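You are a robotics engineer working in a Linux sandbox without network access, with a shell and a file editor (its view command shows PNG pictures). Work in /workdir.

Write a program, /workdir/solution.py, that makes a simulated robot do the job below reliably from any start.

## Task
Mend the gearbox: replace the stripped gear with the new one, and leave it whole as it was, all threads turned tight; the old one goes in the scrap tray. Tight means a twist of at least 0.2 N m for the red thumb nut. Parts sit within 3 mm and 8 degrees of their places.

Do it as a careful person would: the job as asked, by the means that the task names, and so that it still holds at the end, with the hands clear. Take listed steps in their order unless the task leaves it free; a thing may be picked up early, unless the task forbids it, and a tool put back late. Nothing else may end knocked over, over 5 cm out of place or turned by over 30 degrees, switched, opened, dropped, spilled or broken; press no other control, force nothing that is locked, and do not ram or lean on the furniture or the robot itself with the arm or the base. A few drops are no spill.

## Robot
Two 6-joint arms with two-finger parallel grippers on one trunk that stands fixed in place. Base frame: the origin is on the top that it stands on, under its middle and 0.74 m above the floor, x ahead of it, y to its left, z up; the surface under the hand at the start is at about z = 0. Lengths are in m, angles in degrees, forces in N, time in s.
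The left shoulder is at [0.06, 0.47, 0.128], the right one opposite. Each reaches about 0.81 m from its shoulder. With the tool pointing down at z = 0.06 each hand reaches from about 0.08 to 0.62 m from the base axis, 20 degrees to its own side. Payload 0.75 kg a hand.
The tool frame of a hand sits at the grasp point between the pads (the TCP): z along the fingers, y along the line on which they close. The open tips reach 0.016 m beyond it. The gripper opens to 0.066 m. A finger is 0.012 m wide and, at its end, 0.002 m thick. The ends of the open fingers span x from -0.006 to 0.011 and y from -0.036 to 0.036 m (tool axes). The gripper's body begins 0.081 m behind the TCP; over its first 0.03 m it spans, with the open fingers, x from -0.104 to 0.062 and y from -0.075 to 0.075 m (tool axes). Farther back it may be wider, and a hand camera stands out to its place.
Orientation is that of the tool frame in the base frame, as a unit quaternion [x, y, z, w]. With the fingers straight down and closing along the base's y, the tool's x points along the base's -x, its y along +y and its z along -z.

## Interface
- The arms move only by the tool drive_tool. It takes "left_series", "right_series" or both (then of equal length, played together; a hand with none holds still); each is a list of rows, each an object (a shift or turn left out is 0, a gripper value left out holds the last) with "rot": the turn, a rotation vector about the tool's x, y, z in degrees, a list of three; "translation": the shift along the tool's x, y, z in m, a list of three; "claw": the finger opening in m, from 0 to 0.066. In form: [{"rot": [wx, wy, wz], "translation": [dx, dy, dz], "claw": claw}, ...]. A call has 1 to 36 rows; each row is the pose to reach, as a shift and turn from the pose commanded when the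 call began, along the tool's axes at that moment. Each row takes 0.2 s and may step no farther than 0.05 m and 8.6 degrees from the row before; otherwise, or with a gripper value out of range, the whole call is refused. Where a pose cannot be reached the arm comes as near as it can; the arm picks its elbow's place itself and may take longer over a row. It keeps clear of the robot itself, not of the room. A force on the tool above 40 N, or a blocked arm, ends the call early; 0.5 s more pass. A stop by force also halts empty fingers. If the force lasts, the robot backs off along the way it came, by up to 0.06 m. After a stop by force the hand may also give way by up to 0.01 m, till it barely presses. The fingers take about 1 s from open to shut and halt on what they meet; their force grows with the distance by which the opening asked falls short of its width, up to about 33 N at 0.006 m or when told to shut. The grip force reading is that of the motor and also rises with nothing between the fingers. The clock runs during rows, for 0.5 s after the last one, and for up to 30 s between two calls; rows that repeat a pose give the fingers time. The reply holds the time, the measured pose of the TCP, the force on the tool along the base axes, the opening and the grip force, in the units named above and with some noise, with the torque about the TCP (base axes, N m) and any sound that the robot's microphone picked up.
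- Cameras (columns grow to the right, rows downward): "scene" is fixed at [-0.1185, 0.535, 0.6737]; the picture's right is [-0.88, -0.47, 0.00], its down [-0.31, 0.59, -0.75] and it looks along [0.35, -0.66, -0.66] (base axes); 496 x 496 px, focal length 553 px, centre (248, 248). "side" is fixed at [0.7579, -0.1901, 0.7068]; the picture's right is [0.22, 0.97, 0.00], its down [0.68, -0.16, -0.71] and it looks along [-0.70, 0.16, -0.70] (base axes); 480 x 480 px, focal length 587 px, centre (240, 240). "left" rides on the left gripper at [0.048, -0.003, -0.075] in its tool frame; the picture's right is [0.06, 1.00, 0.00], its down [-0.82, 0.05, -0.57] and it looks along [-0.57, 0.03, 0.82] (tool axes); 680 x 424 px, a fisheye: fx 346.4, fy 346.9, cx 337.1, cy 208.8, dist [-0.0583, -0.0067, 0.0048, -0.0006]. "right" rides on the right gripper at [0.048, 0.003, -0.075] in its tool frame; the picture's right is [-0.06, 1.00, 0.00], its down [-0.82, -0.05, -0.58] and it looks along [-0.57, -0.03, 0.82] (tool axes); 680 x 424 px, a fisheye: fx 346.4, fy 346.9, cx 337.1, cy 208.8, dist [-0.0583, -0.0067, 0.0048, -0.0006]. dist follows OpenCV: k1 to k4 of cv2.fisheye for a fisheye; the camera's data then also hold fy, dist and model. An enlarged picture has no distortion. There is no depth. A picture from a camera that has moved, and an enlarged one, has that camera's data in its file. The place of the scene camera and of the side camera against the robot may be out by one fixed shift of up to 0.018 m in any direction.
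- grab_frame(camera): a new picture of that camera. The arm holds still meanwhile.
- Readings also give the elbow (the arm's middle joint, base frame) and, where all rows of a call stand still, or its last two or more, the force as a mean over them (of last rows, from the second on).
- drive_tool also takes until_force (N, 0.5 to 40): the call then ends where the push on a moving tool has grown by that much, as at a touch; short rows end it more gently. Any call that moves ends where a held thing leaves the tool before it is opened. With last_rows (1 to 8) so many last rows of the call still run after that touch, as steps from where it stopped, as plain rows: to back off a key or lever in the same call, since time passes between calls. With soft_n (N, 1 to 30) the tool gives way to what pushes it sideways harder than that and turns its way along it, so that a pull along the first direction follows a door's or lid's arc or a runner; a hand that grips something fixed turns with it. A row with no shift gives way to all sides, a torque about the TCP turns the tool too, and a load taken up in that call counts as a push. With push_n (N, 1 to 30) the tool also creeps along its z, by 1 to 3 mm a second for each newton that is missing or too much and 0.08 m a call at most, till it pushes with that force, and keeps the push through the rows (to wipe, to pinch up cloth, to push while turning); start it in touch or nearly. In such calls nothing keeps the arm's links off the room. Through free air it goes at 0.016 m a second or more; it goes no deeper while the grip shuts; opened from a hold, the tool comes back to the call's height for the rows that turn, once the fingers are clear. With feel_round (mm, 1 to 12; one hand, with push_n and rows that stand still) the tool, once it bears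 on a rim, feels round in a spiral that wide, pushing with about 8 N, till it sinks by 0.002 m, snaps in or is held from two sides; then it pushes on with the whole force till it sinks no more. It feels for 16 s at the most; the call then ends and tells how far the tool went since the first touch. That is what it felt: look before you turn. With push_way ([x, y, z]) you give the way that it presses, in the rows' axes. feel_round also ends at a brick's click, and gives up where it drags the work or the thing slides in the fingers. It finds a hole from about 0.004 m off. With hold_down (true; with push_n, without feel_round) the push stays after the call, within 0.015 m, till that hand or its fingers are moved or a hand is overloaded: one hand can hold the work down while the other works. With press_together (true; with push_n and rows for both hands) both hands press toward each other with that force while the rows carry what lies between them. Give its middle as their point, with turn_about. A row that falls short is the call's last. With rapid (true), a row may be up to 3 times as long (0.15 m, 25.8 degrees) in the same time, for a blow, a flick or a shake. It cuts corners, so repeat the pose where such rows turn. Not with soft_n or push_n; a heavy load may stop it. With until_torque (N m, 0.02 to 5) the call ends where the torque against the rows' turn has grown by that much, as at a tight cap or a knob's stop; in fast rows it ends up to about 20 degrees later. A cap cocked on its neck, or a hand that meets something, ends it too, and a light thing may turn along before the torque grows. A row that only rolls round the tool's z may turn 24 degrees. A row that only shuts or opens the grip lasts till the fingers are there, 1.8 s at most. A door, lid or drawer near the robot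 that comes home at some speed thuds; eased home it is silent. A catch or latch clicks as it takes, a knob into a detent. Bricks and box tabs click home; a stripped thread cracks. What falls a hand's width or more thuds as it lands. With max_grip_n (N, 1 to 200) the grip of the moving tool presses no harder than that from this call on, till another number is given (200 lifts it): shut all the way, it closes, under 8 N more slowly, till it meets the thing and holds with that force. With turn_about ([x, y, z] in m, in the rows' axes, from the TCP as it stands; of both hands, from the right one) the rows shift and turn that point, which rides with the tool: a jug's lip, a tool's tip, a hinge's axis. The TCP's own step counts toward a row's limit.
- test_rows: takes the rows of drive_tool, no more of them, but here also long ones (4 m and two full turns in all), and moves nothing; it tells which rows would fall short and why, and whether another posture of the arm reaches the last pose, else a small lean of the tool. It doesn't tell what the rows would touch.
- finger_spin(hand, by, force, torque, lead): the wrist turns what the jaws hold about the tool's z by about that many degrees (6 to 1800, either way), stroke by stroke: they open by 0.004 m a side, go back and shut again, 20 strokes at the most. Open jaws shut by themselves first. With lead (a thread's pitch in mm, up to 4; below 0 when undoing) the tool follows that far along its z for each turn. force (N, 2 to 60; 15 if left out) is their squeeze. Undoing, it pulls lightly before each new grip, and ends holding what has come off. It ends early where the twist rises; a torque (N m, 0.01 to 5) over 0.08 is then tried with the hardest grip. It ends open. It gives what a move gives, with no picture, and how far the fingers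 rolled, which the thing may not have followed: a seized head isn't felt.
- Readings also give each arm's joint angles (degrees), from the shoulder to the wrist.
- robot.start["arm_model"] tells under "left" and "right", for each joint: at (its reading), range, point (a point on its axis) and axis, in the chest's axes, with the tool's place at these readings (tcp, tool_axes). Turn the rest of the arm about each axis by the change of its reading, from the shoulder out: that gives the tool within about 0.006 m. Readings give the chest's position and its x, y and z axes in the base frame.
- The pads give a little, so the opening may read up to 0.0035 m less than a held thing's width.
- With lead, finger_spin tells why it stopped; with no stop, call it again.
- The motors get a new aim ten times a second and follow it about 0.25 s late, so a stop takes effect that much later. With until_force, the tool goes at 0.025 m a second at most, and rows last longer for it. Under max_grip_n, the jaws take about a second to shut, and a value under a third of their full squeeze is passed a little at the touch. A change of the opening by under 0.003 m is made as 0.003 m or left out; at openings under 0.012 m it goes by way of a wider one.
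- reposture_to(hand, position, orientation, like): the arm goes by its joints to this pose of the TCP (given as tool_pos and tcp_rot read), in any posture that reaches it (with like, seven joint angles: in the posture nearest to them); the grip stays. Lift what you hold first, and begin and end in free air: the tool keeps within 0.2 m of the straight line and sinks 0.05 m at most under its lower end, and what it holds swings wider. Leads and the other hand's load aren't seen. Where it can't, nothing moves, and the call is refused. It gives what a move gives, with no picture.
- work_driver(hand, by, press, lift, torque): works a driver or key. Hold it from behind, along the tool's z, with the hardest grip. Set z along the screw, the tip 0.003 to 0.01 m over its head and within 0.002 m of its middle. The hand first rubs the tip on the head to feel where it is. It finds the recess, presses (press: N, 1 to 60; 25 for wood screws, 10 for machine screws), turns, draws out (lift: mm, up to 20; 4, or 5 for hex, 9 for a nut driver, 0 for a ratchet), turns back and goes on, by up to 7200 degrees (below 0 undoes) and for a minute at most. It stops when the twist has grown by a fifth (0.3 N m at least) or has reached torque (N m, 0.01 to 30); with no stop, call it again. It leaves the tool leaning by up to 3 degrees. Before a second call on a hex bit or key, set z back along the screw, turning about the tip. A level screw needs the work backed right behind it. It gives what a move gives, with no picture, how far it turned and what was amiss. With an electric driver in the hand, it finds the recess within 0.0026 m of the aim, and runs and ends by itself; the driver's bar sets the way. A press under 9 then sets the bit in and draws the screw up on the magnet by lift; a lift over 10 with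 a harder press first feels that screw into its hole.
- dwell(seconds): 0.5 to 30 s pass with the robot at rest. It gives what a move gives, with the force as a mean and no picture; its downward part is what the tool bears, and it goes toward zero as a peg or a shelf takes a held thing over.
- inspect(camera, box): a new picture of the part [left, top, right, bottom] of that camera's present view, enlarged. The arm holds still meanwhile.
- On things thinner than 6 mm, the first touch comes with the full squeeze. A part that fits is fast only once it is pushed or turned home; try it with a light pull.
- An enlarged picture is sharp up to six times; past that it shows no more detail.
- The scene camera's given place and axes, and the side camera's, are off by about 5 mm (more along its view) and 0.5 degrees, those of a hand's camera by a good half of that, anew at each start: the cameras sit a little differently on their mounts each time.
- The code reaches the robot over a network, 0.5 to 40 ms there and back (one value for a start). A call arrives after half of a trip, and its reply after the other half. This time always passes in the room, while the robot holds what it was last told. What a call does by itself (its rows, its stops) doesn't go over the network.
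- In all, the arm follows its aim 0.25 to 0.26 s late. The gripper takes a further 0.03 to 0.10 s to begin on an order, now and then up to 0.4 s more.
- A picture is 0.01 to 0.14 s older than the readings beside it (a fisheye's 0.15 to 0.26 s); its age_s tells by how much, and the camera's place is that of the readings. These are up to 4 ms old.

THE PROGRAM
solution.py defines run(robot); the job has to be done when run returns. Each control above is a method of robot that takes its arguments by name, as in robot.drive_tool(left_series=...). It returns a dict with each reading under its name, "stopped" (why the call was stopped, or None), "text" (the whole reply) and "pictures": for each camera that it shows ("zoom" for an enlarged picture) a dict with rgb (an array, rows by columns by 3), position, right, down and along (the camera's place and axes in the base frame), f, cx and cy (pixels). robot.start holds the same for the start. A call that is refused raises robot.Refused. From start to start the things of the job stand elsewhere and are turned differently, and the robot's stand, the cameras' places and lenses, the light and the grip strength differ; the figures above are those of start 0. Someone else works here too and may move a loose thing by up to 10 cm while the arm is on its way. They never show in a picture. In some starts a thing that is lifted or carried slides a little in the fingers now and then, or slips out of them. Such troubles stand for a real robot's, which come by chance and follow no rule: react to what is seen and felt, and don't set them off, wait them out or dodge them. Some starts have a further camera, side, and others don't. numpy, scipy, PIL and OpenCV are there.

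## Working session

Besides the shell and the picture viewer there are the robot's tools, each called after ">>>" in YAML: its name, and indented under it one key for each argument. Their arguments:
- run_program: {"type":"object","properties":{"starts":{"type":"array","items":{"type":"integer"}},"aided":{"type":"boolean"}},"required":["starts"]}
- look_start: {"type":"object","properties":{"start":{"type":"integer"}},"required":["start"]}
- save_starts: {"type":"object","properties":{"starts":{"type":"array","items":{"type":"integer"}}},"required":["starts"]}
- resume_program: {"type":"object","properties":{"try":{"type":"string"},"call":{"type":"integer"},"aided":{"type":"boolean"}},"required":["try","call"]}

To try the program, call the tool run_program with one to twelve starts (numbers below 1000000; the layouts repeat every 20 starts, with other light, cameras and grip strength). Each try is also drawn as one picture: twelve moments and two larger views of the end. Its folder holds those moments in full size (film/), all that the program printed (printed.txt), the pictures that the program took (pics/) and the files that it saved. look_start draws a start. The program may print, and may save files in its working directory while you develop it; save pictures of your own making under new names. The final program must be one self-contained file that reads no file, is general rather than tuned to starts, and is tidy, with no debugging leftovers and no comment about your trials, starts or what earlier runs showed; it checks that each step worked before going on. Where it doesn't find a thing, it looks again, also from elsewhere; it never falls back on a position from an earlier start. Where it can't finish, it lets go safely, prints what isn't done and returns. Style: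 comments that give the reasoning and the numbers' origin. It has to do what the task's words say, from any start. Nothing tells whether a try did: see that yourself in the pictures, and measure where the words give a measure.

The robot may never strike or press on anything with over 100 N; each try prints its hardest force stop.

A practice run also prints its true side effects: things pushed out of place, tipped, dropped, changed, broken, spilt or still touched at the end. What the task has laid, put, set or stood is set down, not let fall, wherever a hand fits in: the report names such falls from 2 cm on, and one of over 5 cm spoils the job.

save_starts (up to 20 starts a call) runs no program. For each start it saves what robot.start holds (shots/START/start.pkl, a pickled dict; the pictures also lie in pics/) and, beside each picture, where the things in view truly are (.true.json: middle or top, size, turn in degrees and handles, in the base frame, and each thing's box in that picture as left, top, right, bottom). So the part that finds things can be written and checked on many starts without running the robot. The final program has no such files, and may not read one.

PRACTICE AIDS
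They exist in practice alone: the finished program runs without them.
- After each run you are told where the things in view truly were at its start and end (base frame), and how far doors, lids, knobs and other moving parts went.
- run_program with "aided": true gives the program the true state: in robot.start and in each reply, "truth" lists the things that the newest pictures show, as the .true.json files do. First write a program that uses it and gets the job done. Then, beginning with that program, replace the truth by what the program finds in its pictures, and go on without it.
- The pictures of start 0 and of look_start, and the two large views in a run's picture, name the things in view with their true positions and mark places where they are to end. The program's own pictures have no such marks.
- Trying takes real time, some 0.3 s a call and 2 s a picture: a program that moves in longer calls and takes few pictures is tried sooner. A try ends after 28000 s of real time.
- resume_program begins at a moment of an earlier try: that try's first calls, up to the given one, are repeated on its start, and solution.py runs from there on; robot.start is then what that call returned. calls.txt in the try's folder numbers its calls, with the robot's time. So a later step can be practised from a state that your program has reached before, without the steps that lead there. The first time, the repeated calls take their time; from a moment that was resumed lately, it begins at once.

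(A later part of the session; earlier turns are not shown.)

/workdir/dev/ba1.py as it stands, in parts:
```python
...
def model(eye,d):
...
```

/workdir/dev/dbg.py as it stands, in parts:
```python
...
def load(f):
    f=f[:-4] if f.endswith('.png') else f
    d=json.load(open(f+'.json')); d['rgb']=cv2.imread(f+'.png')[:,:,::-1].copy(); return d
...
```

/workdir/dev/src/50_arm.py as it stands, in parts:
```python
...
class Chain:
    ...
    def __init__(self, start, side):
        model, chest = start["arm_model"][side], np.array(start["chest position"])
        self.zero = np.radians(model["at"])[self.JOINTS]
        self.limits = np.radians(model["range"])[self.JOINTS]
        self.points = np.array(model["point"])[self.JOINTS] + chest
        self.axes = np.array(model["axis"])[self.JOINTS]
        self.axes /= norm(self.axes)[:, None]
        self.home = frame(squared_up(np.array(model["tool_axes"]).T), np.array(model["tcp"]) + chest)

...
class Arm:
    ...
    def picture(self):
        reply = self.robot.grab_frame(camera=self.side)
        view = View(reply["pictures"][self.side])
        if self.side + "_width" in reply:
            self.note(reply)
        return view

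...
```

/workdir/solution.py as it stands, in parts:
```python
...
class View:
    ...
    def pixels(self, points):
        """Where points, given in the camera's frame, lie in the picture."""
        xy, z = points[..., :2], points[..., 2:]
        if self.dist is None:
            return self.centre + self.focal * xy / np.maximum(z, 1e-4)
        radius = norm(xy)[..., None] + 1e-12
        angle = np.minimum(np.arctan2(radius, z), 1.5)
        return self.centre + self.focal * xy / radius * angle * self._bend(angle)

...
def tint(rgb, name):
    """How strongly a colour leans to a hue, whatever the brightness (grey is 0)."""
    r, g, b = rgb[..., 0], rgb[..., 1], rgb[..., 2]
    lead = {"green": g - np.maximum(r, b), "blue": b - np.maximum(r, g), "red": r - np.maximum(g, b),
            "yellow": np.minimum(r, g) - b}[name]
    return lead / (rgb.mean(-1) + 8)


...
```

View /tmp/m.png

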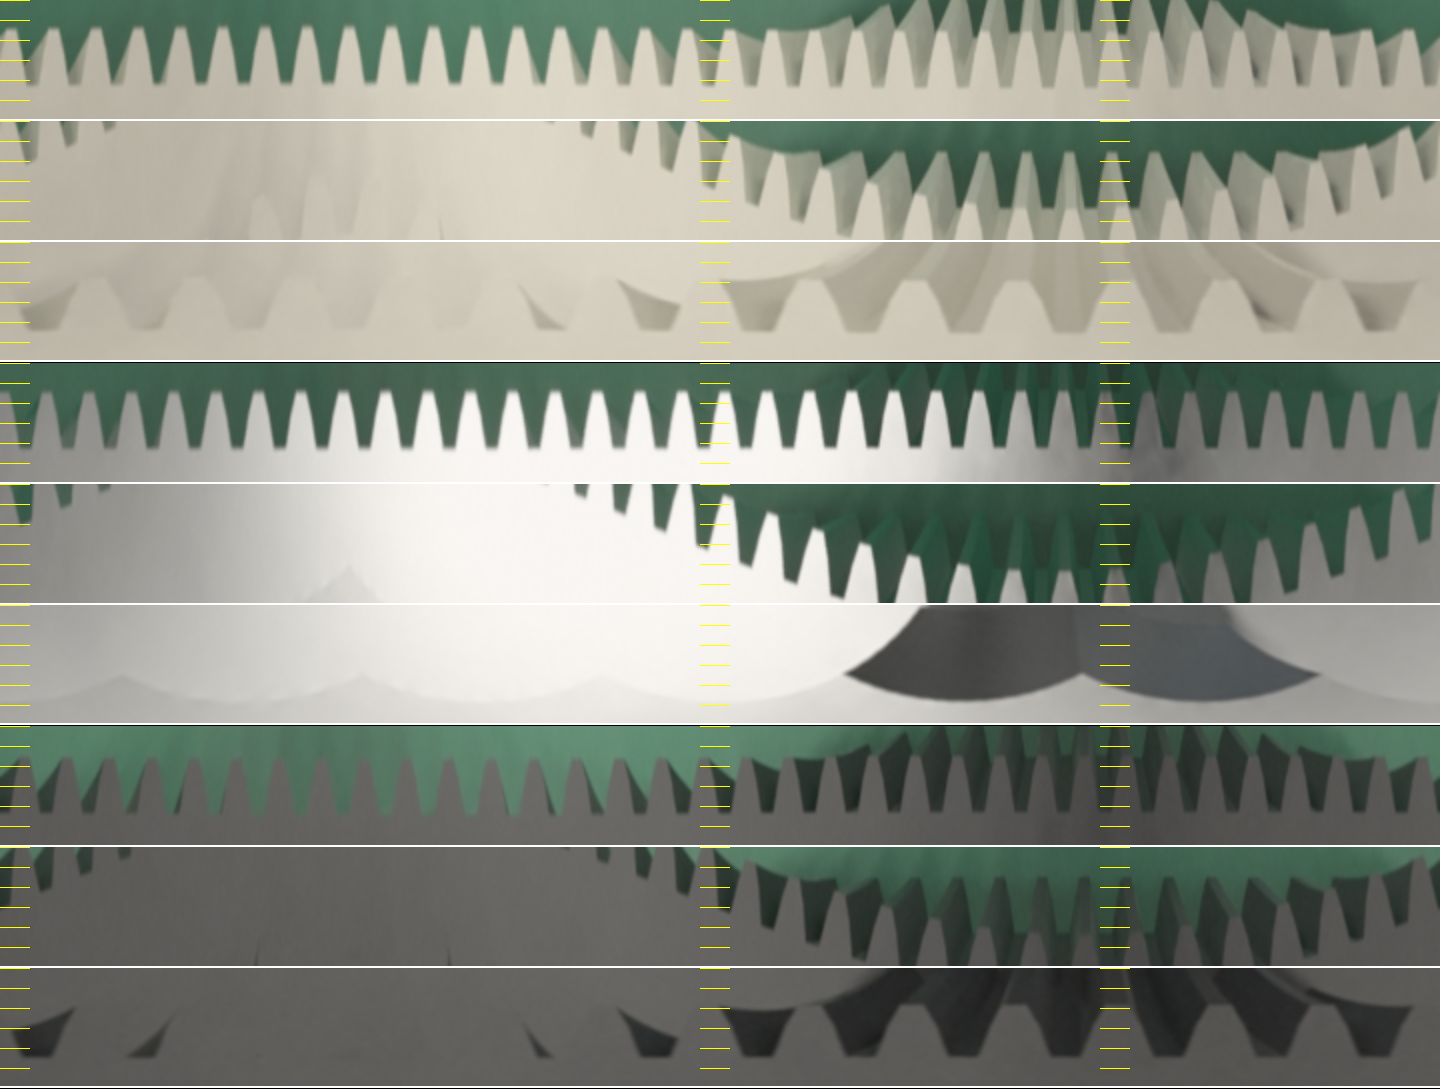

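```bash
cd /workdir; mkdir -p dev/old && cp -r dev/src dev/old/src_v1; cat > dev/src/10_geometry.py <<'EOF'
import cv2
import numpy as np
from scipy import ndimage
from scipy.spatial.transform import Rotation

UP = np.array([0.0, 0.0, 1.0])
DEG = np.pi / 180


class Trouble(Exception):
    """A step did not work. The caller tries again or gives the job up."""


# ---------------------------------------------------------------- rigid motions

def frame(turn=None, at=(0, 0, 0)):
    """4 x 4 pose from a rotation matrix and a position."""
    pose = np.eye(4)
    if turn is not None:
        pose[:3, :3] = turn
    pose[:3, 3] = at
    return pose


def rotation(vector):
    return cv2.Rodrigues(np.asarray(vector, float))[0]


def rotvec(matrix):
    return Rotation.from_matrix(matrix[:3, :3]).as_rotvec()


def flat(x, y, z=0.0, yaw=0.0):
    """Pose of something that stands level, turned by yaw."""
    return frame(rotation([0, 0, yaw]), (x, y, z))


def yaw_of(pose):
    return np.arctan2(pose[1, 0] - pose[0, 1], pose[0, 0] + pose[1, 1])


def tilt_of(pose):
    return np.arccos(np.clip(pose[2, 2], -1, 1))


def inverse(pose):
    return frame(pose[:3, :3].T, -pose[:3, :3].T @ pose[:3, 3])


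def carry(pose, points):
    return np.asarray(points, float) @ pose[:3, :3].T + pose[:3, 3]


def raised(pose, height):
    return frame(pose[:3, :3], pose[:3, 3] + height * UP)


def nudged(pose, step):
    """The pose shifted by step[:3] and turned about its own origin by step[3:]."""
    return frame(rotation(step[3:6]) @ pose[:3, :3], pose[:3, 3] + step[:3])


def gap(goal, pose):
    """The step that nudged() needs to bring pose to goal."""
    return np.r_[goal[:3, 3] - pose[:3, 3], rotvec(goal[:3, :3] @ pose[:3, :3].T)]


def squared_up(matrix):
    u, _, v = np.linalg.svd(np.asarray(matrix, float))
    return u @ v


def norm(v):
    return np.linalg.norm(v, axis=-1)


def wrapped(angle, period=2 * np.pi):
    return (angle + period / 2) % period - period / 2


def jacobian(fun, x, step=1e-5):
    base = fun(x)
    return base, np.stack([(fun(x + step * e) - base) / step for e in np.eye(len(x))], -1)


def lattice(*axes):
    """All combinations of the axes' values, one to a row."""
    return np.stack(np.meshgrid(*axes, indexing="ij"), -1).reshape(-1, len(axes)).astype(float)


def span(reach, step):
    """Values from -reach to reach, with 0 among them."""
    n = int(np.ceil(reach / step - 1e-9))
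    return np.arange(-n, n + 1) * step


class Belief:
    """One joint Gaussian estimate of all that the pictures calibrate, in named blocks."""

    def __init__(self):
        self.x, self.cov, self.blocks = np.zeros(0), np.zeros((0, 0)), {}

    def add(self, name, spread):
        self.blocks[name] = slice(len(self.x), len(self.x) + len(spread))
        self.x, self.cov = np.pad(self.x, (0, len(spread))), np.pad(self.cov, (0, len(spread)))
        self.loosen(name, spread)

    def of(self, name, x=None):
        return (self.x if x is None else x)[self.blocks[name]]

    def loosen(self, name, spread, keep=1.0):
        """Keeps that share of a block's value and adds fresh uncertainty to it."""
        block = self.blocks[name]
        self.x[block] *= keep
        self.cov[block] *= keep
        self.cov[:, block] *= keep
        self.cov[block, block] += np.diag(np.square(spread))
EOF
cat > dev/src/20_view.py <<'EOF'


# ---------------------------------------------------------------- pictures

class View:
    """One picture with its lens. `pose` is the camera's place: as read, until a better one is known."""

    def __init__(self, picture):
        self.rgb = cv2.GaussianBlur(picture["rgb"].astype(np.float32), (0, 0), 0.6)
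        self.size = np.array(self.rgb.shape[1::-1])
        axes = np.array([picture["right"], picture["down"], picture["along"]]).T
        self.pose = frame(squared_up(axes), picture["position"])
        self.focal = np.array([picture["f"], picture.get("fy", picture["f"])])
        self.centre = np.array([picture["cx"], picture["cy"]]) - 0.5  # array indices name the pixels' middles
        self.dist = picture["dist"] if picture.get("model") == "fisheye" else None
        self.free = np.ones(self.rgb.shape[:2], np.uint8)
        if self.dist is not None:
            # The fisheye's round border lies about 345 px from its centre.
            self.free[:] = 0
            cv2.circle(self.free, tuple(int(c) for c in self.centre), 330, 1, -1)

    def _bend(self, angle):
        a, k = angle * angle, self.dist
        return 1 + a * (k[0] + a * (k[1] + a * (k[2] + a * k[3])))

    def pixels(self, points):
        """Where points, given in the camera's frame, lie in the picture."""
        xy, z = points[..., :2], points[..., 2:]
        if self.dist is None:
            return self.centre + self.focal * xy / np.maximum(z, 1e-4)
        radius = norm(xy)[..., None] + 1e-12
        angle = np.minimum(np.arctan2(radius, z), 1.5)
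        return self.centre + self.focal * xy / radius * angle * self._bend(angle)

    def project(self, points):
        """The same for points in the base frame."""
        return self.pixels(carry(inverse(self.pose), points))

    def ground(self, pixels, height):
        """Where the pixels' rays meet the level plane at that height."""
        xy = (np.asarray(pixels, float) - self.centre) / self.focal
        radius = norm(xy)[..., None] + 1e-12
        angle = np.arctan(radius)
        if self.dist is not None:
            for _ in range(8):
                angle = radius / self._bend(angle)
        rays = np.concatenate([xy / radius * np.sin(angle), np.cos(angle)], -1) @ self.pose[:3, :3].T
        return self.pose[:3, 3] + rays * (height - self.pose[2, 3]) / np.minimum(rays[..., 2:], -1e-3)

    def colours(self, pixels):
        p = np.asarray(pixels, np.float32).reshape(-1, 2)
        grid = np.pad(p, ((0, -len(p) % 256), (0, 0))).reshape(-1, 256, 2)  # remap wants a picture-shaped map
        found = cv2.remap(self.rgb, grid, None, cv2.INTER_LINEAR, borderMode=cv2.BORDER_REPLICATE)
        return found.reshape(-1, 3)[:len(p)].reshape(np.shape(pixels)[:-1] + (3,))

    def shows(self, pixels, margin=3):
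        """Which pixels lie in the picture and are not hidden by the hand or its load."""
        inside = np.all((pixels >= margin) & (pixels < self.size - margin), -1)
        p = np.clip(pixels, 0, self.size - 1).astype(int)
        return inside & (self.free[p[..., 1], p[..., 0]] > 0)

    def hide(self, points, grow=3):
        """Marks the convex hull of points (base frame) as hidden."""
        hull = cv2.convexHull(np.clip(self.project(points), -5000, 5000).astype(np.int32))
        cv2.fillConvexPoly(self.free, hull, 0)
        cv2.polylines(self.free, [hull], True, 0, 2 * grow)


def light(rgb):
    return rgb.mean(-1) + 8


def tint(rgb, name):
    """How strongly a colour leans to a hue, whatever the brightness (grey is 0)."""
    r, g, b = rgb[..., 0], rgb[..., 1], rgb[..., 2]
    lead = {"green": lambda: g - np.maximum(r, b), "blue": lambda: b - np.maximum(r, g),
            "red": lambda: r - np.maximum(g, b), "yellow": lambda: np.minimum(r, g) - b}[name]()
    return lead / light(rgb)


def is_mat(rgb):
    return tint(rgb, "green") > 0.12


# ---------------------------------------------------------------- fitting outlines

# Kinds of edge: the mix of red, green and blue that falls from inside to
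# outside, and a test of the colours on the two sides. The further kind "face"
# needs no colours: it is where the colour stops being that of the face nearby.
EDGE_KINDS = {
    "on_mat": ((0.5, -1, 0.5), lambda i, o: is_mat(o) & (tint(i, "green") < 0.6 * tint(o, "green"))),
    "pale": ((0.33, 0.34, 0.33), lambda i, o: (light(i) > 1.3 * light(o)) & (tint(i, "yellow") < 0.2)
             & (np.maximum(tint(o, "blue"), tint(o, "red")) < 0.3)),
    "brass": ((0.5, 0.5, -1), lambda i, o: (tint(i, "yellow") > 0.18) & (tint(o, "yellow") < 0.6 * tint(i, "yellow"))),
    "blue": ((-0.5, -0.5, 1), lambda i, o: (tint(i, "blue") > 0.25) & (tint(o, "blue") < 0.6 * tint(i, "blue"))),
    "red": ((1, -0.5, -0.5), lambda i, o: (tint(i, "red") > 0.4) & (tint(o, "red") < 0.5 * tint(i, "red"))),
    "dark": ((-0.33, -0.34, -0.33), lambda i, o: light(o) > 1.25 * light(i)),
}
FACE_INSET = 0.0025  # how far inside an edge the face's colour is taken


class Edges:
    """Points on a model's edges, each with its tangent, its outward side, its kind and a point on its face."""

    FIELDS = ("points", "along", "out", "kind", "core")

    def __init__(self, pieces):
        for k, name in enumerate(self.FIELDS):
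            setattr(self, name, np.concatenate([piece[k] for piece in pieces]))

    def only(self, keep):
        return Edges([[getattr(self, name)[keep] for name in self.FIELDS]])

    def moved(self, pose):
        turn = pose[:3, :3].T
        return carry(pose, self.points), self.along @ turn, self.out @ turn, self.kind, carry(pose, self.core)


def edge_piece(points, along, out, kind, core=None):
    along, out = np.broadcast_to(along, points.shape), np.broadcast_to(out, points.shape)
    return points, along, out, np.array([kind] * len(points), object), points - FACE_INSET * out if core is None else core


def line_edge(a, b, out, kind, spacing=0.003):
    a, b = np.asarray(a, float), np.asarray(b, float)
    n = max(2, int(norm(b - a) / spacing))
    return edge_piece(a + (np.arange(n)[:, None] + 0.5) / n * (b - a), (b - a) / norm(b - a), np.array(out, float), kind)


def radial(angles):
    return np.c_[np.cos(angles), np.sin(angles), 0 * angles]


def hole_edge(centre, radius, n=12):
    out = radial(np.arange(n) * 2 * np.pi / n)
    return edge_piece(centre + radius * out, np.cross(UP, out), -out, "face")


def seek_edges(view, edges, reach):
    """Searches across edges (camera frame). Gives the pixels found, their normals, and which were found and shown."""
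    at = view.pixels(edges.points)
    along = view.pixels(edges.points + 1e-4 * edges.along) - at
    along /= norm(along)[:, None] + 1e-12
    normal = np.c_[-along[:, 1], along[:, 0]]
    normal *= np.sign(np.sum(normal * (view.pixels(edges.points + 1e-4 * edges.out) - at), 1))[:, None]
    # Half-pixel steps; the slope is taken over 2 px and the two sides' colours 2.5 px away.
    offsets = np.arange(-reach - 3, reach + 3.01, 0.5)
    across = at[:, None] + offsets[:, None] * normal[:, None]
    profile = sum(view.colours(across + s * along[:, None]) for s in (-0.8, 0, 0.8)) / 3
    slope, allowed = np.zeros((len(at), len(offsets) - 10)), np.zeros((len(at), len(offsets) - 10), bool)
    for kind in set(edges.kind):
        these = edges.kind == kind
        p = profile[these]
        if kind == "face":
            value = -norm(p - view.colours(view.pixels(edges.core[these]))[:, None]) / np.sqrt(3)
            allowed[these] = value[:, 8:-2] < 1.6 * value[:, 2:-8] - 2
        else:
            mix, test = EDGE_KINDS[kind]
            value = p @ np.array(mix, np.float32)
            allowed[these] = test(p[:, :-10], p[:, 10:])
        slope[these] = value[:, 3:-7] - value[:, 7:-3]
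    offsets = offsets[5:-5]
    peak = (slope[:, 1:-1] >= slope[:, :-2]) & (slope[:, 1:-1] > slope[:, 2:]) & (slope[:, 1:-1] > 3)
    score = slope[:, 1:-1] * (peak & allowed[:, 1:-1]) / (1 + (offsets[1:-1] / reach) ** 2)
    rows, best = np.arange(len(at)), score.argmax(1) + 1
    a, b, c = (slope[rows, best + k] for k in (-1, 0, 1))
    shift = offsets[best] + 0.25 * (a - c) / np.minimum(a - 2 * b + c, -1e-6)
    found = at + np.clip(shift, -reach, reach)[:, None] * normal
    shown = view.shows(at) & view.shows(view.pixels(edges.core))
    return found, normal, (score.max(1) > 0) & view.shows(found) & shown, shown


class Fit:
    """Result of fit_edges: parameters, their covariance, and how many and what share of the edges were met."""

    def __init__(self, x, cov, met=0, share=0.0):
        self.x, self.cov, self.met, self.share = x, cov, met, share


def fit_edges(view, models, place, x, cov, reaches, guess=None):
    """Moves rigid bodies until their edges lie on the picture's.

    place(x) gives each body's pose in the camera's frame, and its model gives
    its Edges as an eye at some place sees them. x and cov are the prior;
    `reaches` are the search ranges in pixels, round by round.
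    """
    prior, mean = np.linalg.inv(cov), x
    x = np.array(x if guess is None else guess, float)
    for reach in reaches:
        poses = place(x)
        bodies = [model(inverse(pose)[:3, 3]) for model, pose in zip(models, poses)]
        found, normal, valid, shown = seek_edges(view, Edges([b.moved(p) for b, p in zip(bodies, poses)]), reach)
        if valid.sum() < 8:
            return Fit(mean, cov)

        def misses(v):
            points = np.vstack([carry(pose, body.points) for body, pose in zip(bodies, place(v))])
            return np.sum((view.pixels(points) - found) * normal, 1)

        miss, slope = jacobian(misses, x)
        for scale in np.maximum(0.5, reach * np.array([0.5, 0.3, 0.15])):
            # Robust weights: a wrong edge far from the model has almost no pull.
            # Neighbouring samples share their errors, so each counts as 1.5 px at best.
            weight = valid / (1 + (miss / scale) ** 2) ** 2 / max(scale, 1.5) ** 2
            information = slope.T @ (slope * weight[:, None]) + prior
            x = x - np.linalg.solve(information, slope.T @ (weight * miss) + prior @ (x - mean))
            miss = misses(x)
    met = valid & (np.abs(miss) < 1.0)
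    fit = Fit(x, np.linalg.inv(information), int(met.sum()), met.sum() / max(shown.sum(), 1))
    fit.debug = (found - 0 * normal + miss[:, None] * normal, valid, shown, miss)  # DEV
    return fit


def outline_scores(view, edges, poses, across=0.0005):
    """For each pose (camera frame): how plainly the face's colour ends at the model's edges, from -1 to 1."""
    samples = np.stack([edges.core, edges.points - across * edges.out, edges.points + across * edges.out])
    at = view.pixels(np.einsum("nij,kpj->knpi", poses[:, :3, :3], samples, optimize=True) + poses[:, None, :3, 3])
    core, inside, outside = view.colours(at)
    near, far = norm(inside - core), norm(outside - core)
    shown = view.shows(at).all(0)
    # A pose that shows few of its edges must not win by chance.
    return ((far - near) / (far + near + 0.15 * light(core)) * shown).sum(1) / (shown.sum(1) + 0.15 * len(edges.points))
EOF
cat > dev/src/30_models.py <<'EOF'


# ---------------------------------------------------------------- solids

# A solid is an upright prism with a rounded rectangle as its plan:
# (x, y, half length, half width, rounding radius, bottom, top). The rounding
# adds to the rectangle, so a cylinder has half sizes of zero.

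def pillar(x, y, radius, bottom, top):
    return x, y, 0.0, 0.0, radius, bottom, top


def block(x0, x1, y0, y1, bottom, top):
    return (x0 + x1) / 2, (y0 + y1) / 2, (x1 - x0) / 2, (y1 - y0) / 2, 0.0, bottom, top


def distance_to(solids, points):
    """Distance of each point from the nearest solid; below zero inside."""
    s = np.asarray(solids, float)[:, None]
    side = np.abs(points[:, :2] - s[..., :2]) - s[..., 2:4]
    plan = norm(np.maximum(side, 0)) + np.minimum(side.max(-1), 0) - s[..., 4]
    rise = np.maximum(s[..., 5] - points[:, 2], points[:, 2] - s[..., 6])
    return (np.hypot(np.maximum(plan, 0), np.maximum(rise, 0)) + np.minimum(np.maximum(plan, rise), 0)).min(0)


def hidden_by(solids, eye, points, margin=0.001):
    """Which points the solids hide from an eye above them: each sight line is tried at several heights."""
    hidden = np.zeros(len(points), bool)
    ray = (eye - points) / np.maximum(eye[2] - points[:, 2:], 1e-3)
    for x, y, dx, dy, radius, bottom, top in solids:
        heights = np.linspace(bottom, top, 2 + int((top - bottom) / 0.004))[:, None]
        climb = heights - points[:, 2]
        side = np.abs(points[:, :2] + climb[..., None] * ray[:, :2] - (x, y)) - (dx, dy)
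        hidden |= ((climb > 0.0015) & (norm(np.maximum(side, 0)) < radius + margin)).any(0)
    return hidden


def skin(solids, spacing=0.008):
    """Points on the upper and lower rims of the solids."""
    points = []
    for x, y, dx, dy, radius, bottom, top in solids:
        out = radial(np.arange(24) * 15 * DEG + 0.01)[:, :2]
        corners = (x, y) + np.sign(out) * (dx, dy) + radius * out
        for a, b in zip(corners, np.roll(corners, -1, 0)):
            line = np.linspace(a, b, int(np.ceil(norm(b - a) / spacing)), endpoint=False)
            points += [(*p, z) for p in line for z in (bottom, top)]
    return np.array(points)


def box_outline(eye, centre, half, top, bottom, kind, corner=0.0, spacing=0.003):
    """Outline of a level box: its foot on the sides that face the eye, its top on the others."""
    pieces = []
    for axis in (0, 1):
        for sign in (-1, 1):
            out, along = sign * np.eye(3)[axis], np.eye(3)[1 - axis] * (half[1 - axis] - corner - 0.0005)
            middle = np.r_[centre, 0] + out * half[axis]
            middle[2] = bottom if (eye - middle) @ out > 0 else top
            pieces.append(line_edge(middle - along, middle + along, out, kind, spacing))
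    return pieces


# ---------------------------------------------------------------- the gearbox

# All sizes in this section and the next were measured in close pictures.
# Gearbox frame: on the bench under the bridge's middle, y along the bridge
# toward the motor's end, x toward the motor's side.
STUD_Y, STUD_TOP, POST_TOP = (0.084, -0.084), 0.092, 0.065
SHAFT_Y, SHAFT_TOP, SHOULDER_Z = (0.034, -0.002, -0.038), 0.076, (0.020, 0.031, 0.042)
BRIDGE_TOP = 0.074
FIXTURE = block(-0.044, 0.099, -0.126, 0.126, 0.0, 0.014)
CASE_SOLIDS = [pillar(0, y, 0.0075, 0.014, POST_TOP) for y in STUD_Y] \
    + [pillar(0, y, 0.003, POST_TOP, STUD_TOP) for y in STUD_Y] \
    + [pillar(0, y, 0.007, 0.014, z) for y, z in zip(SHAFT_Y, SHOULDER_Z)] \
    + [pillar(0, y, 0.003, z, SHAFT_TOP) for y, z in zip(SHAFT_Y, SHOULDER_Z)] \
    + [block(0.028, 0.095, 0.046, 0.079, 0.010, 0.043), block(-0.013, 0.028, 0.057, 0.067, 0.020, 0.031)]  # motor, worm
# The six brass blocks leave the case 1.4 mm of play each way: (x, y, half sizes).
BLOCKS = [(x, y, 0.0042, 0.0133) for x in (-0.0374, 0.0374) for y in (-0.026, 0.026)] \
    + [(0.0, y, 0.0123, 0.0042) for y in (-0.1035, 0.1035)]


def fixture_edges(eye):
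    pieces = box_outline(eye, (0.0275, 0), (0.0714, 0.1259), 0.007, 0.002, "on_mat")
    for x, y, dx, dy in BLOCKS:
        pieces += box_outline(eye, (x, y), (dx, dy), 0.0145, 0.0145, "brass", spacing=0.002)
    return Edges(pieces)


def case_edges(eye):
    return Edges(box_outline(eye, (0, 0), (0.032, 0.098), 0.014, 0.014, "pale", 0.008, 0.002))


# ---------------------------------------------------------------- the loose parts

# A part's frame lies in the middle of its underside, with z up.

def toothed_edge(teeth, profile, height, core, kind="face"):
    """Outline of a toothed face. `profile` is half a tooth as (radius, share of the pitch from its middle)."""
    half = np.array(profile)
    radius = np.tile(np.r_[half[::-1, 0], half[:, 0]], teeth)
    angle = (np.arange(teeth)[:, None] + np.r_[-half[::-1, 1], half[:, 1]]).ravel() * 2 * np.pi / teeth
    corners = radius[:, None] * radial(angle) + height * UP
    step = np.roll(corners, -1, 0) - corners
    points, along = corners + step / 2, step / norm(step)[:, None]
    return edge_piece(points, along, np.cross(along, UP), kind,
                      core * radial(np.arctan2(points[:, 1], points[:, 0])) + height * UP)


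class Gear:
    """A wheel of 34 teeth, 10 mm thick, with a pinion or a hexagon hub on top."""
    period, height, across, tip_height, middle = 2 * np.pi / 34, 0.022, 0.019, 0.0118, 0.006
    solids = [pillar(0, 0, 0.0265, 0, 0.010), pillar(0, 0, 0.012, 0.010, 0.022)]
    outline = Edges([toothed_edge(34, [(0.0265, 0.125), (0.0237, 0.37)], 0.010, 0.0218), hole_edge(0.022 * UP, 0.0033, 16)])

    @classmethod
    def edges(cls, eye):
        return cls.outline.only(~hidden_by(cls.solids[1:], eye, cls.outline.core))


class Nut:
    """The thumb nut: eight lobes, 26 mm across the hollows between them."""
    period, height, across, tip_height, middle = 2 * np.pi / 8, 0.015, 0.026, 0.0025, 0.0075
    solids = [pillar(0, 0, 0.014, 0, 0.015)]
    lobe = [(0.0139, 0.04), (0.0139, 0.13), (0.0132, 0.27), (0.0127, 0.42)]
    rims = [Edges([toothed_edge(8, lobe, 0.0148, 0.0105, "red")]), Edges([toothed_edge(8, lobe, 0.0002, 0.0105, "red")]),
            Edges([toothed_edge(8, lobe, 0.0148, 0.0105), hole_edge(0.015 * UP, 0.00345, 16)])]

    @classmethod
    def edges(cls, eye):
        """Against the background: the top's far rim and the foot's near rim. Also the top's near rim and the bore."""
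        top, foot, face = cls.rims
        facing = [np.sum((eye - rim.points) * rim.out, 1) / norm(eye - rim.points) for rim in cls.rims]
        bore = norm(face.points[:, :2]) < 0.005
        shown = top.only(facing[0] < 0.02), foot.only(facing[1] > 0.15), face.only(bore | (facing[2] > 0.15))
        return Edges([part.moved(np.eye(4)) for part in shown])


class Bridge:
    """The bearing bridge, along y. Its label lies toward +y, and its holes fit that way only."""
    period, height, across, tip_height, middle = 2 * np.pi, 0.009, 0.030, 0.002, 0.0045
    solids = [(0, 0, 0.005, 0.088, 0.010, 0, 0.009)]
    label = np.array([0, 0.059, 0.009])
    holes = [hole_edge(np.array([0, y, 0.009]), 0.0034) for y in STUD_Y + SHAFT_Y]

    @classmethod
    def edges(cls, eye):
        return Edges(box_outline(eye, (0, 0), (0.015, 0.098), 0.0085, 0.0005, "blue", 0.010) + cls.holes)


class Tray:
    period, height, middle = np.pi, 0.030, 0.015
    floor = 0.004
    solids = [block(x, x + 0.006, -0.055, 0.055, 0, 0.03) for x in (-0.065, 0.059)] \
        + [block(-0.065, 0.065, y, y + 0.006, 0, 0.03) for y in (-0.055, 0.049)]

    @classmethod
    def edges(cls, eye):
        return Edges(box_outline(eye, (0, 0), (0.065, 0.055), 0.030, 0.0, "red", 0.004, 0.004))


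# ---------------------------------------------------------------- the hand

# The finger's outline in the tool frame, triangulated from pictures at several
# openings: (x, y outward from the pad's face, z).
TIP_FRONT, TIP_BACK = (0.0087, -0.0001, 0.0152), (-0.0012, -0.0001, 0.0152)
OUTER_EDGE = (0.0087, 0.0018, 0.0152), (0.0135, 0.0122, -0.0088)
INNER_EDGE_END = (-0.0142, 0.0035, -0.0208)
TIP = np.array([0.0037, 0.0, 0.0156])  # the middle between the fingers' ends
TIP_HALF_WIDTH = 0.005
# Sections of a finger, (z, x from, x to, y from, y to), and the boxes of the
# hand's body, (x, y and z ranges), both read from side views.
FINGER_SECTIONS = np.array([(0.0156, -0.0012, 0.0087, 0, 0.002), (-0.039, -0.021, 0.023, 0.005, 0.025),
                            (-0.050, -0.023, 0.031, 0.006, 0.0265), (-0.072, -0.016, 0.024, 0.007, 0.0265)])
BODY_BOXES = [((-0.016, 0.025), (-0.075, 0.075), (-0.100, -0.070)),  # rail
              ((0.025, 0.064), (-0.012, 0.012), (-0.092, -0.068)),  # camera
              ((-0.110, -0.036), (-0.025, 0.025), (-0.142, -0.096)),  # housing on the back
              ((-0.036, 0.030), (-0.030, 0.030), (-0.230, -0.085))]  # motor and wrist
BODY_POINTS = np.vstack([lattice(*[np.linspace(a, b, 2 + int((b - a) / 0.02)) for a, b in box]) for box in BODY_BOXES])
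FINGER_SKIN = np.array([(x, y, z) for z in np.linspace(0.0156, -0.072, 23)
                        for x0, x1, y0, y1 in [[np.interp(-z, -FINGER_SECTIONS[:, 0], c) for c in FINGER_SECTIONS.T[1:]]]
                        for x in np.linspace(x0, x1, 2 + int((x1 - x0) / 0.006)) for y in (y0, y1)])


def on_finger(points, side, width):
    return (np.asarray(points, float) + (0, width / 2, 0)) * (1, side, 1)


def finger_edges(width):
    pieces = []
    for side in (-1, 1):
        front, back, end, a, b = on_finger([TIP_FRONT, TIP_BACK, INNER_EDGE_END, *OUTER_EDGE], side, width)
        pieces += [line_edge(a, b, (0.5, side * 0.5, 0.5), "dark", 0.001),
                   line_edge(front - [0.001, 0, 0], back + [0.001, 0, 0], (0, -side * 0.7, 0.7), "dark", 0.0007),
                   line_edge(back, end, (-0.7, -side * 0.7, 0), "dark", 0.0015)]
    return Edges(pieces)


def hide_fingers(view, tool, width):
    """Masks both fingers, each as a blade and a root."""
    blade = [TIP_FRONT, TIP_BACK, OUTER_EDGE[0], (0.0165, 0.019, -0.024), (-0.0175, 0.0044, -0.030), (-0.0285, 0.0075, -0.060)]
    root = [(0.0165, 0.005, -0.024), (0.020, 0.005, -0.032), (0.020, 0.030, -0.032), (0.020, 0.070, -0.032),
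            (-0.0285, 0.0075, -0.060), (0.015, 0.070, -0.068), (0.015, 0.008, -0.068)]
    for side in (-1, 1):
        for shape in (blade, root):
            view.hide(carry(tool, on_finger(shape, side, width)))
EOF
python3 - <<'EOF'
import pickle,numpy as np,types
src=''.join(open('/workdir/dev/old/src_v1/'+f).read() for f in ('10_geometry.py','20_view.py','30_models.py','50_arm.py')); exec(src)
np.set_printoptions(precision=4,suppress=True,linewidth=200)
P=[p for p in pickle.load(open('/tmp/poses.pkl','rb')) if p[2]['tag']!='zoom']
S=pickle.load(open('/workdir/shots/0/start.pkl','rb'))
arm=Arm(types.SimpleNamespace(start=S),'right')
g=np.array([gap(inverse(arm.chain.pose(p[2]['q']))@p[3],arm.mount) for p in P]); print(g.mean(0)*1e3,g.std(0)*1e3)
for s in range(0,20,3):
    S=pickle.load(open(f'/workdir/shots/{s}/start.pkl','rb'))
    for side in ('left','right'):
        a=Arm(types.SimpleNamespace(start=S),side); print(s,side,gap(inverse(a.chain.pose(a.q))@View(S['pictures'][side]).read,a.mount)*1e3)
print(a.chain.axes,a.chain.points,np.degrees(a.chain.zero),a.chain.home); a=Arm(types.SimpleNamespace(start=S),'left');print(a.chain.axes)
EOF
```

```text
[-0.191   0.5914  0.4039 -0.5221  1.0027 -0.5429] [0.653  0.7175 0.2028 0.7471 0.9911 0.4949]
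0 left [ 0.4423  0.1414 -1.1907 -1.1816  1.5978 -0.1695]
0 right [ 0.066   1.0628  0.467  -0.0729  1.2353 -0.8612]
3 left [ 0.3233 -0.2902 -1.0449 -0.3586 -0.3976  0.4657]
3 right [ 0.4762  0.4971  0.1946  0.03   -0.5879  0.2301]
6 left [-0.4041  0.5822 -1.084  -0.2501  0.1233  1.1601]
6 right [-1.0138 -1.0325  0.4217 -0.3276 -0.0629 -0.326 ]
9 left [ 0.5634 -0.3061 -1.4569 -0.7848 -0.2749  0.7692]
9 right [ 0.8986  0.3671  0.3145 -1.5556 -1.0915  0.5669]
12 left [ 0.2637  0.3039 -0.6505 -2.3513  2.9426  0.6488]
12 right [-0.2662  0.522   0.2629 -2.222   2.0209  0.7413]
15 left [ 0.4146  0.0477 -1.0033 -0.7366 -2.0785 -1.1178]
15 right [ 0.2821  0.7253  0.2201 -0.6112 -0.6455 -1.286 ]
18 left [-0.1539  0.7948 -1.2493 -1.0793  0.5213  1.2848]
18 right [-1.268   0.255   0.1702 -0.9785 -0.2183  1.1405]
[[ 0.      0.      1.    ]
 [-0.7951  0.6064  0.    ]
 [-0.7951  0.6064  0.    ]
 [ 0.5954  0.7807  0.1897]
 [-0.7953  0.6062  0.0014]
 [-0.0086 -0.009  -0.9999]] [[ 0.06   -0.47    0.0799]
 [ 0.06   -0.47    0.1279]
 [ 0.1617 -0.3366  0.3837]
 [ 0.2808 -0.1805  0.4216]
 [ 0.3403 -0.1024  0.4406]
 [ 0.3394 -0.1034  0.3359]] [ 52.67  22.03  57.04   0.08 101.65  52.44] [[-1.     -0.0034 -0.0078  0.3387]
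 [-0.0034  1.     -0.009  -0.1042]
 [ 0.0079 -0.009  -0.9999  0.2409]
 [ 0.      0.      0.      1.    ]]
[[ 0.      0.     -1.    ]
 [ 0.7629  0.6466  0.    ]
 [ 0.7629  0.6466  0.    ]
 [-0.6452  0.7613 -0.0647]
 [ 0.7629  0.6466  0.    ]
 [ 0.0069 -0.0082  0.9999]]
```

```bash
cd /workdir; ls; ls dev dev/src dev/old dev/old/src_v1; wc -l dev/src/*.py; cat dev/build.sh; cat dev/hx.py
```

```text
dev
pics
runs
shots
solution.py
start0
dev:
an1.py
an2.py
an3.py
ba0.py
ba1.py
base0.py
build.sh
dbg.py
e1.py
e2.py
e3.py
e4.py
e5.py
e6.py
fing.py
fing2.py
fing3.py
geo.py
hv.py
hx.py
kin.py
last.sh
mont.py
old
plot.py
src
t1.py

dev/old:
src_v1

dev/old/src_v1:
10_geometry.py
20_view.py
30_models.py
50_arm.py

dev/src:
10_geometry.py
20_view.py
30_models.py
50_arm.py
  117 dev/src/10_geometry.py
  222 dev/src/20_view.py
  204 dev/src/30_models.py
  165 dev/src/50_arm.py
  708 total
#!/bin/bash
# build.sh [experiment.py [checkpoint.pkl]]: sources + experiment -> solution.py
cd /workdir; cat dev/src/*.py > solution.py
if [ -n "$1" ]; then cat dev/hx.py >> solution.py
 if [ -n "$2" ]; then python3 -c "import base64,zlib,sys;print('BLOB=%r'%base64.b64encode(zlib.compress(open('$2','rb').read())).decode())" >> solution.py; else echo "BLOB=None" >> solution.py; fi
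 cat $1 >> solution.py; fi
python3 -m py_compile solution.py && rm -rf __pycache__


# ---- dev helpers (never in the final program)
import pickle, base64, time, zlib
np.set_printoptions(precision=3,suppress=True,linewidth=200)
class Counted:
    def __init__(s,robot,n=0): s.__dict__.update(r=robot,n=n,start=robot.start,Refused=robot.Refused,truth=robot.start.get('truth',[]),clock=0)
    def __getattr__(s,name):
        f=getattr(s.r,name)
        def g(**k):
            out=f(**k); s.n+=1
            if out.get('truth') and out.get('pictures'): s.truth=out['truth']
            s.clock=out.get('clock',s.clock)
            return out
        return g
class _P(pickle.Pickler):
    def persistent_id(s,o):
        if isinstance(o,Counted): return 'robot'
        if isinstance(o,type) and o.__name__ in globals() and globals()[o.__name__] is o and o.__module__==Counted.__module__: return 'c:'+o.__name__
        if isinstance(o,dict) and 'pictures' in o and 'text' in o: return 'reply'
def checkpoint(robot,name,state):
    with open('ck_%s.pkl'%name,'wb') as f: _P(f).dump((robot.n,state))
    print('CK',name,'call',robot.n,'t',robot.clock)
def restore(robot,blob):
    import io
    c=Counted(robot)
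    class U(pickle.Unpickler):
        def persistent_load(s,p): return c if p=='robot' else robot.start if p=='reply' else globals()[p[2:]]
    n,state=U(io.BytesIO(zlib.decompress(base64.b64decode(blob)))).load()
    c.n=n
    return c,state
def tr(robot,*names):
    return [(t['name'][:6],t['centre'],t['yaw'],t['tilt']) for t in robot.truth if any(n in t['name'] for n in names) and 'centre' in t]
```

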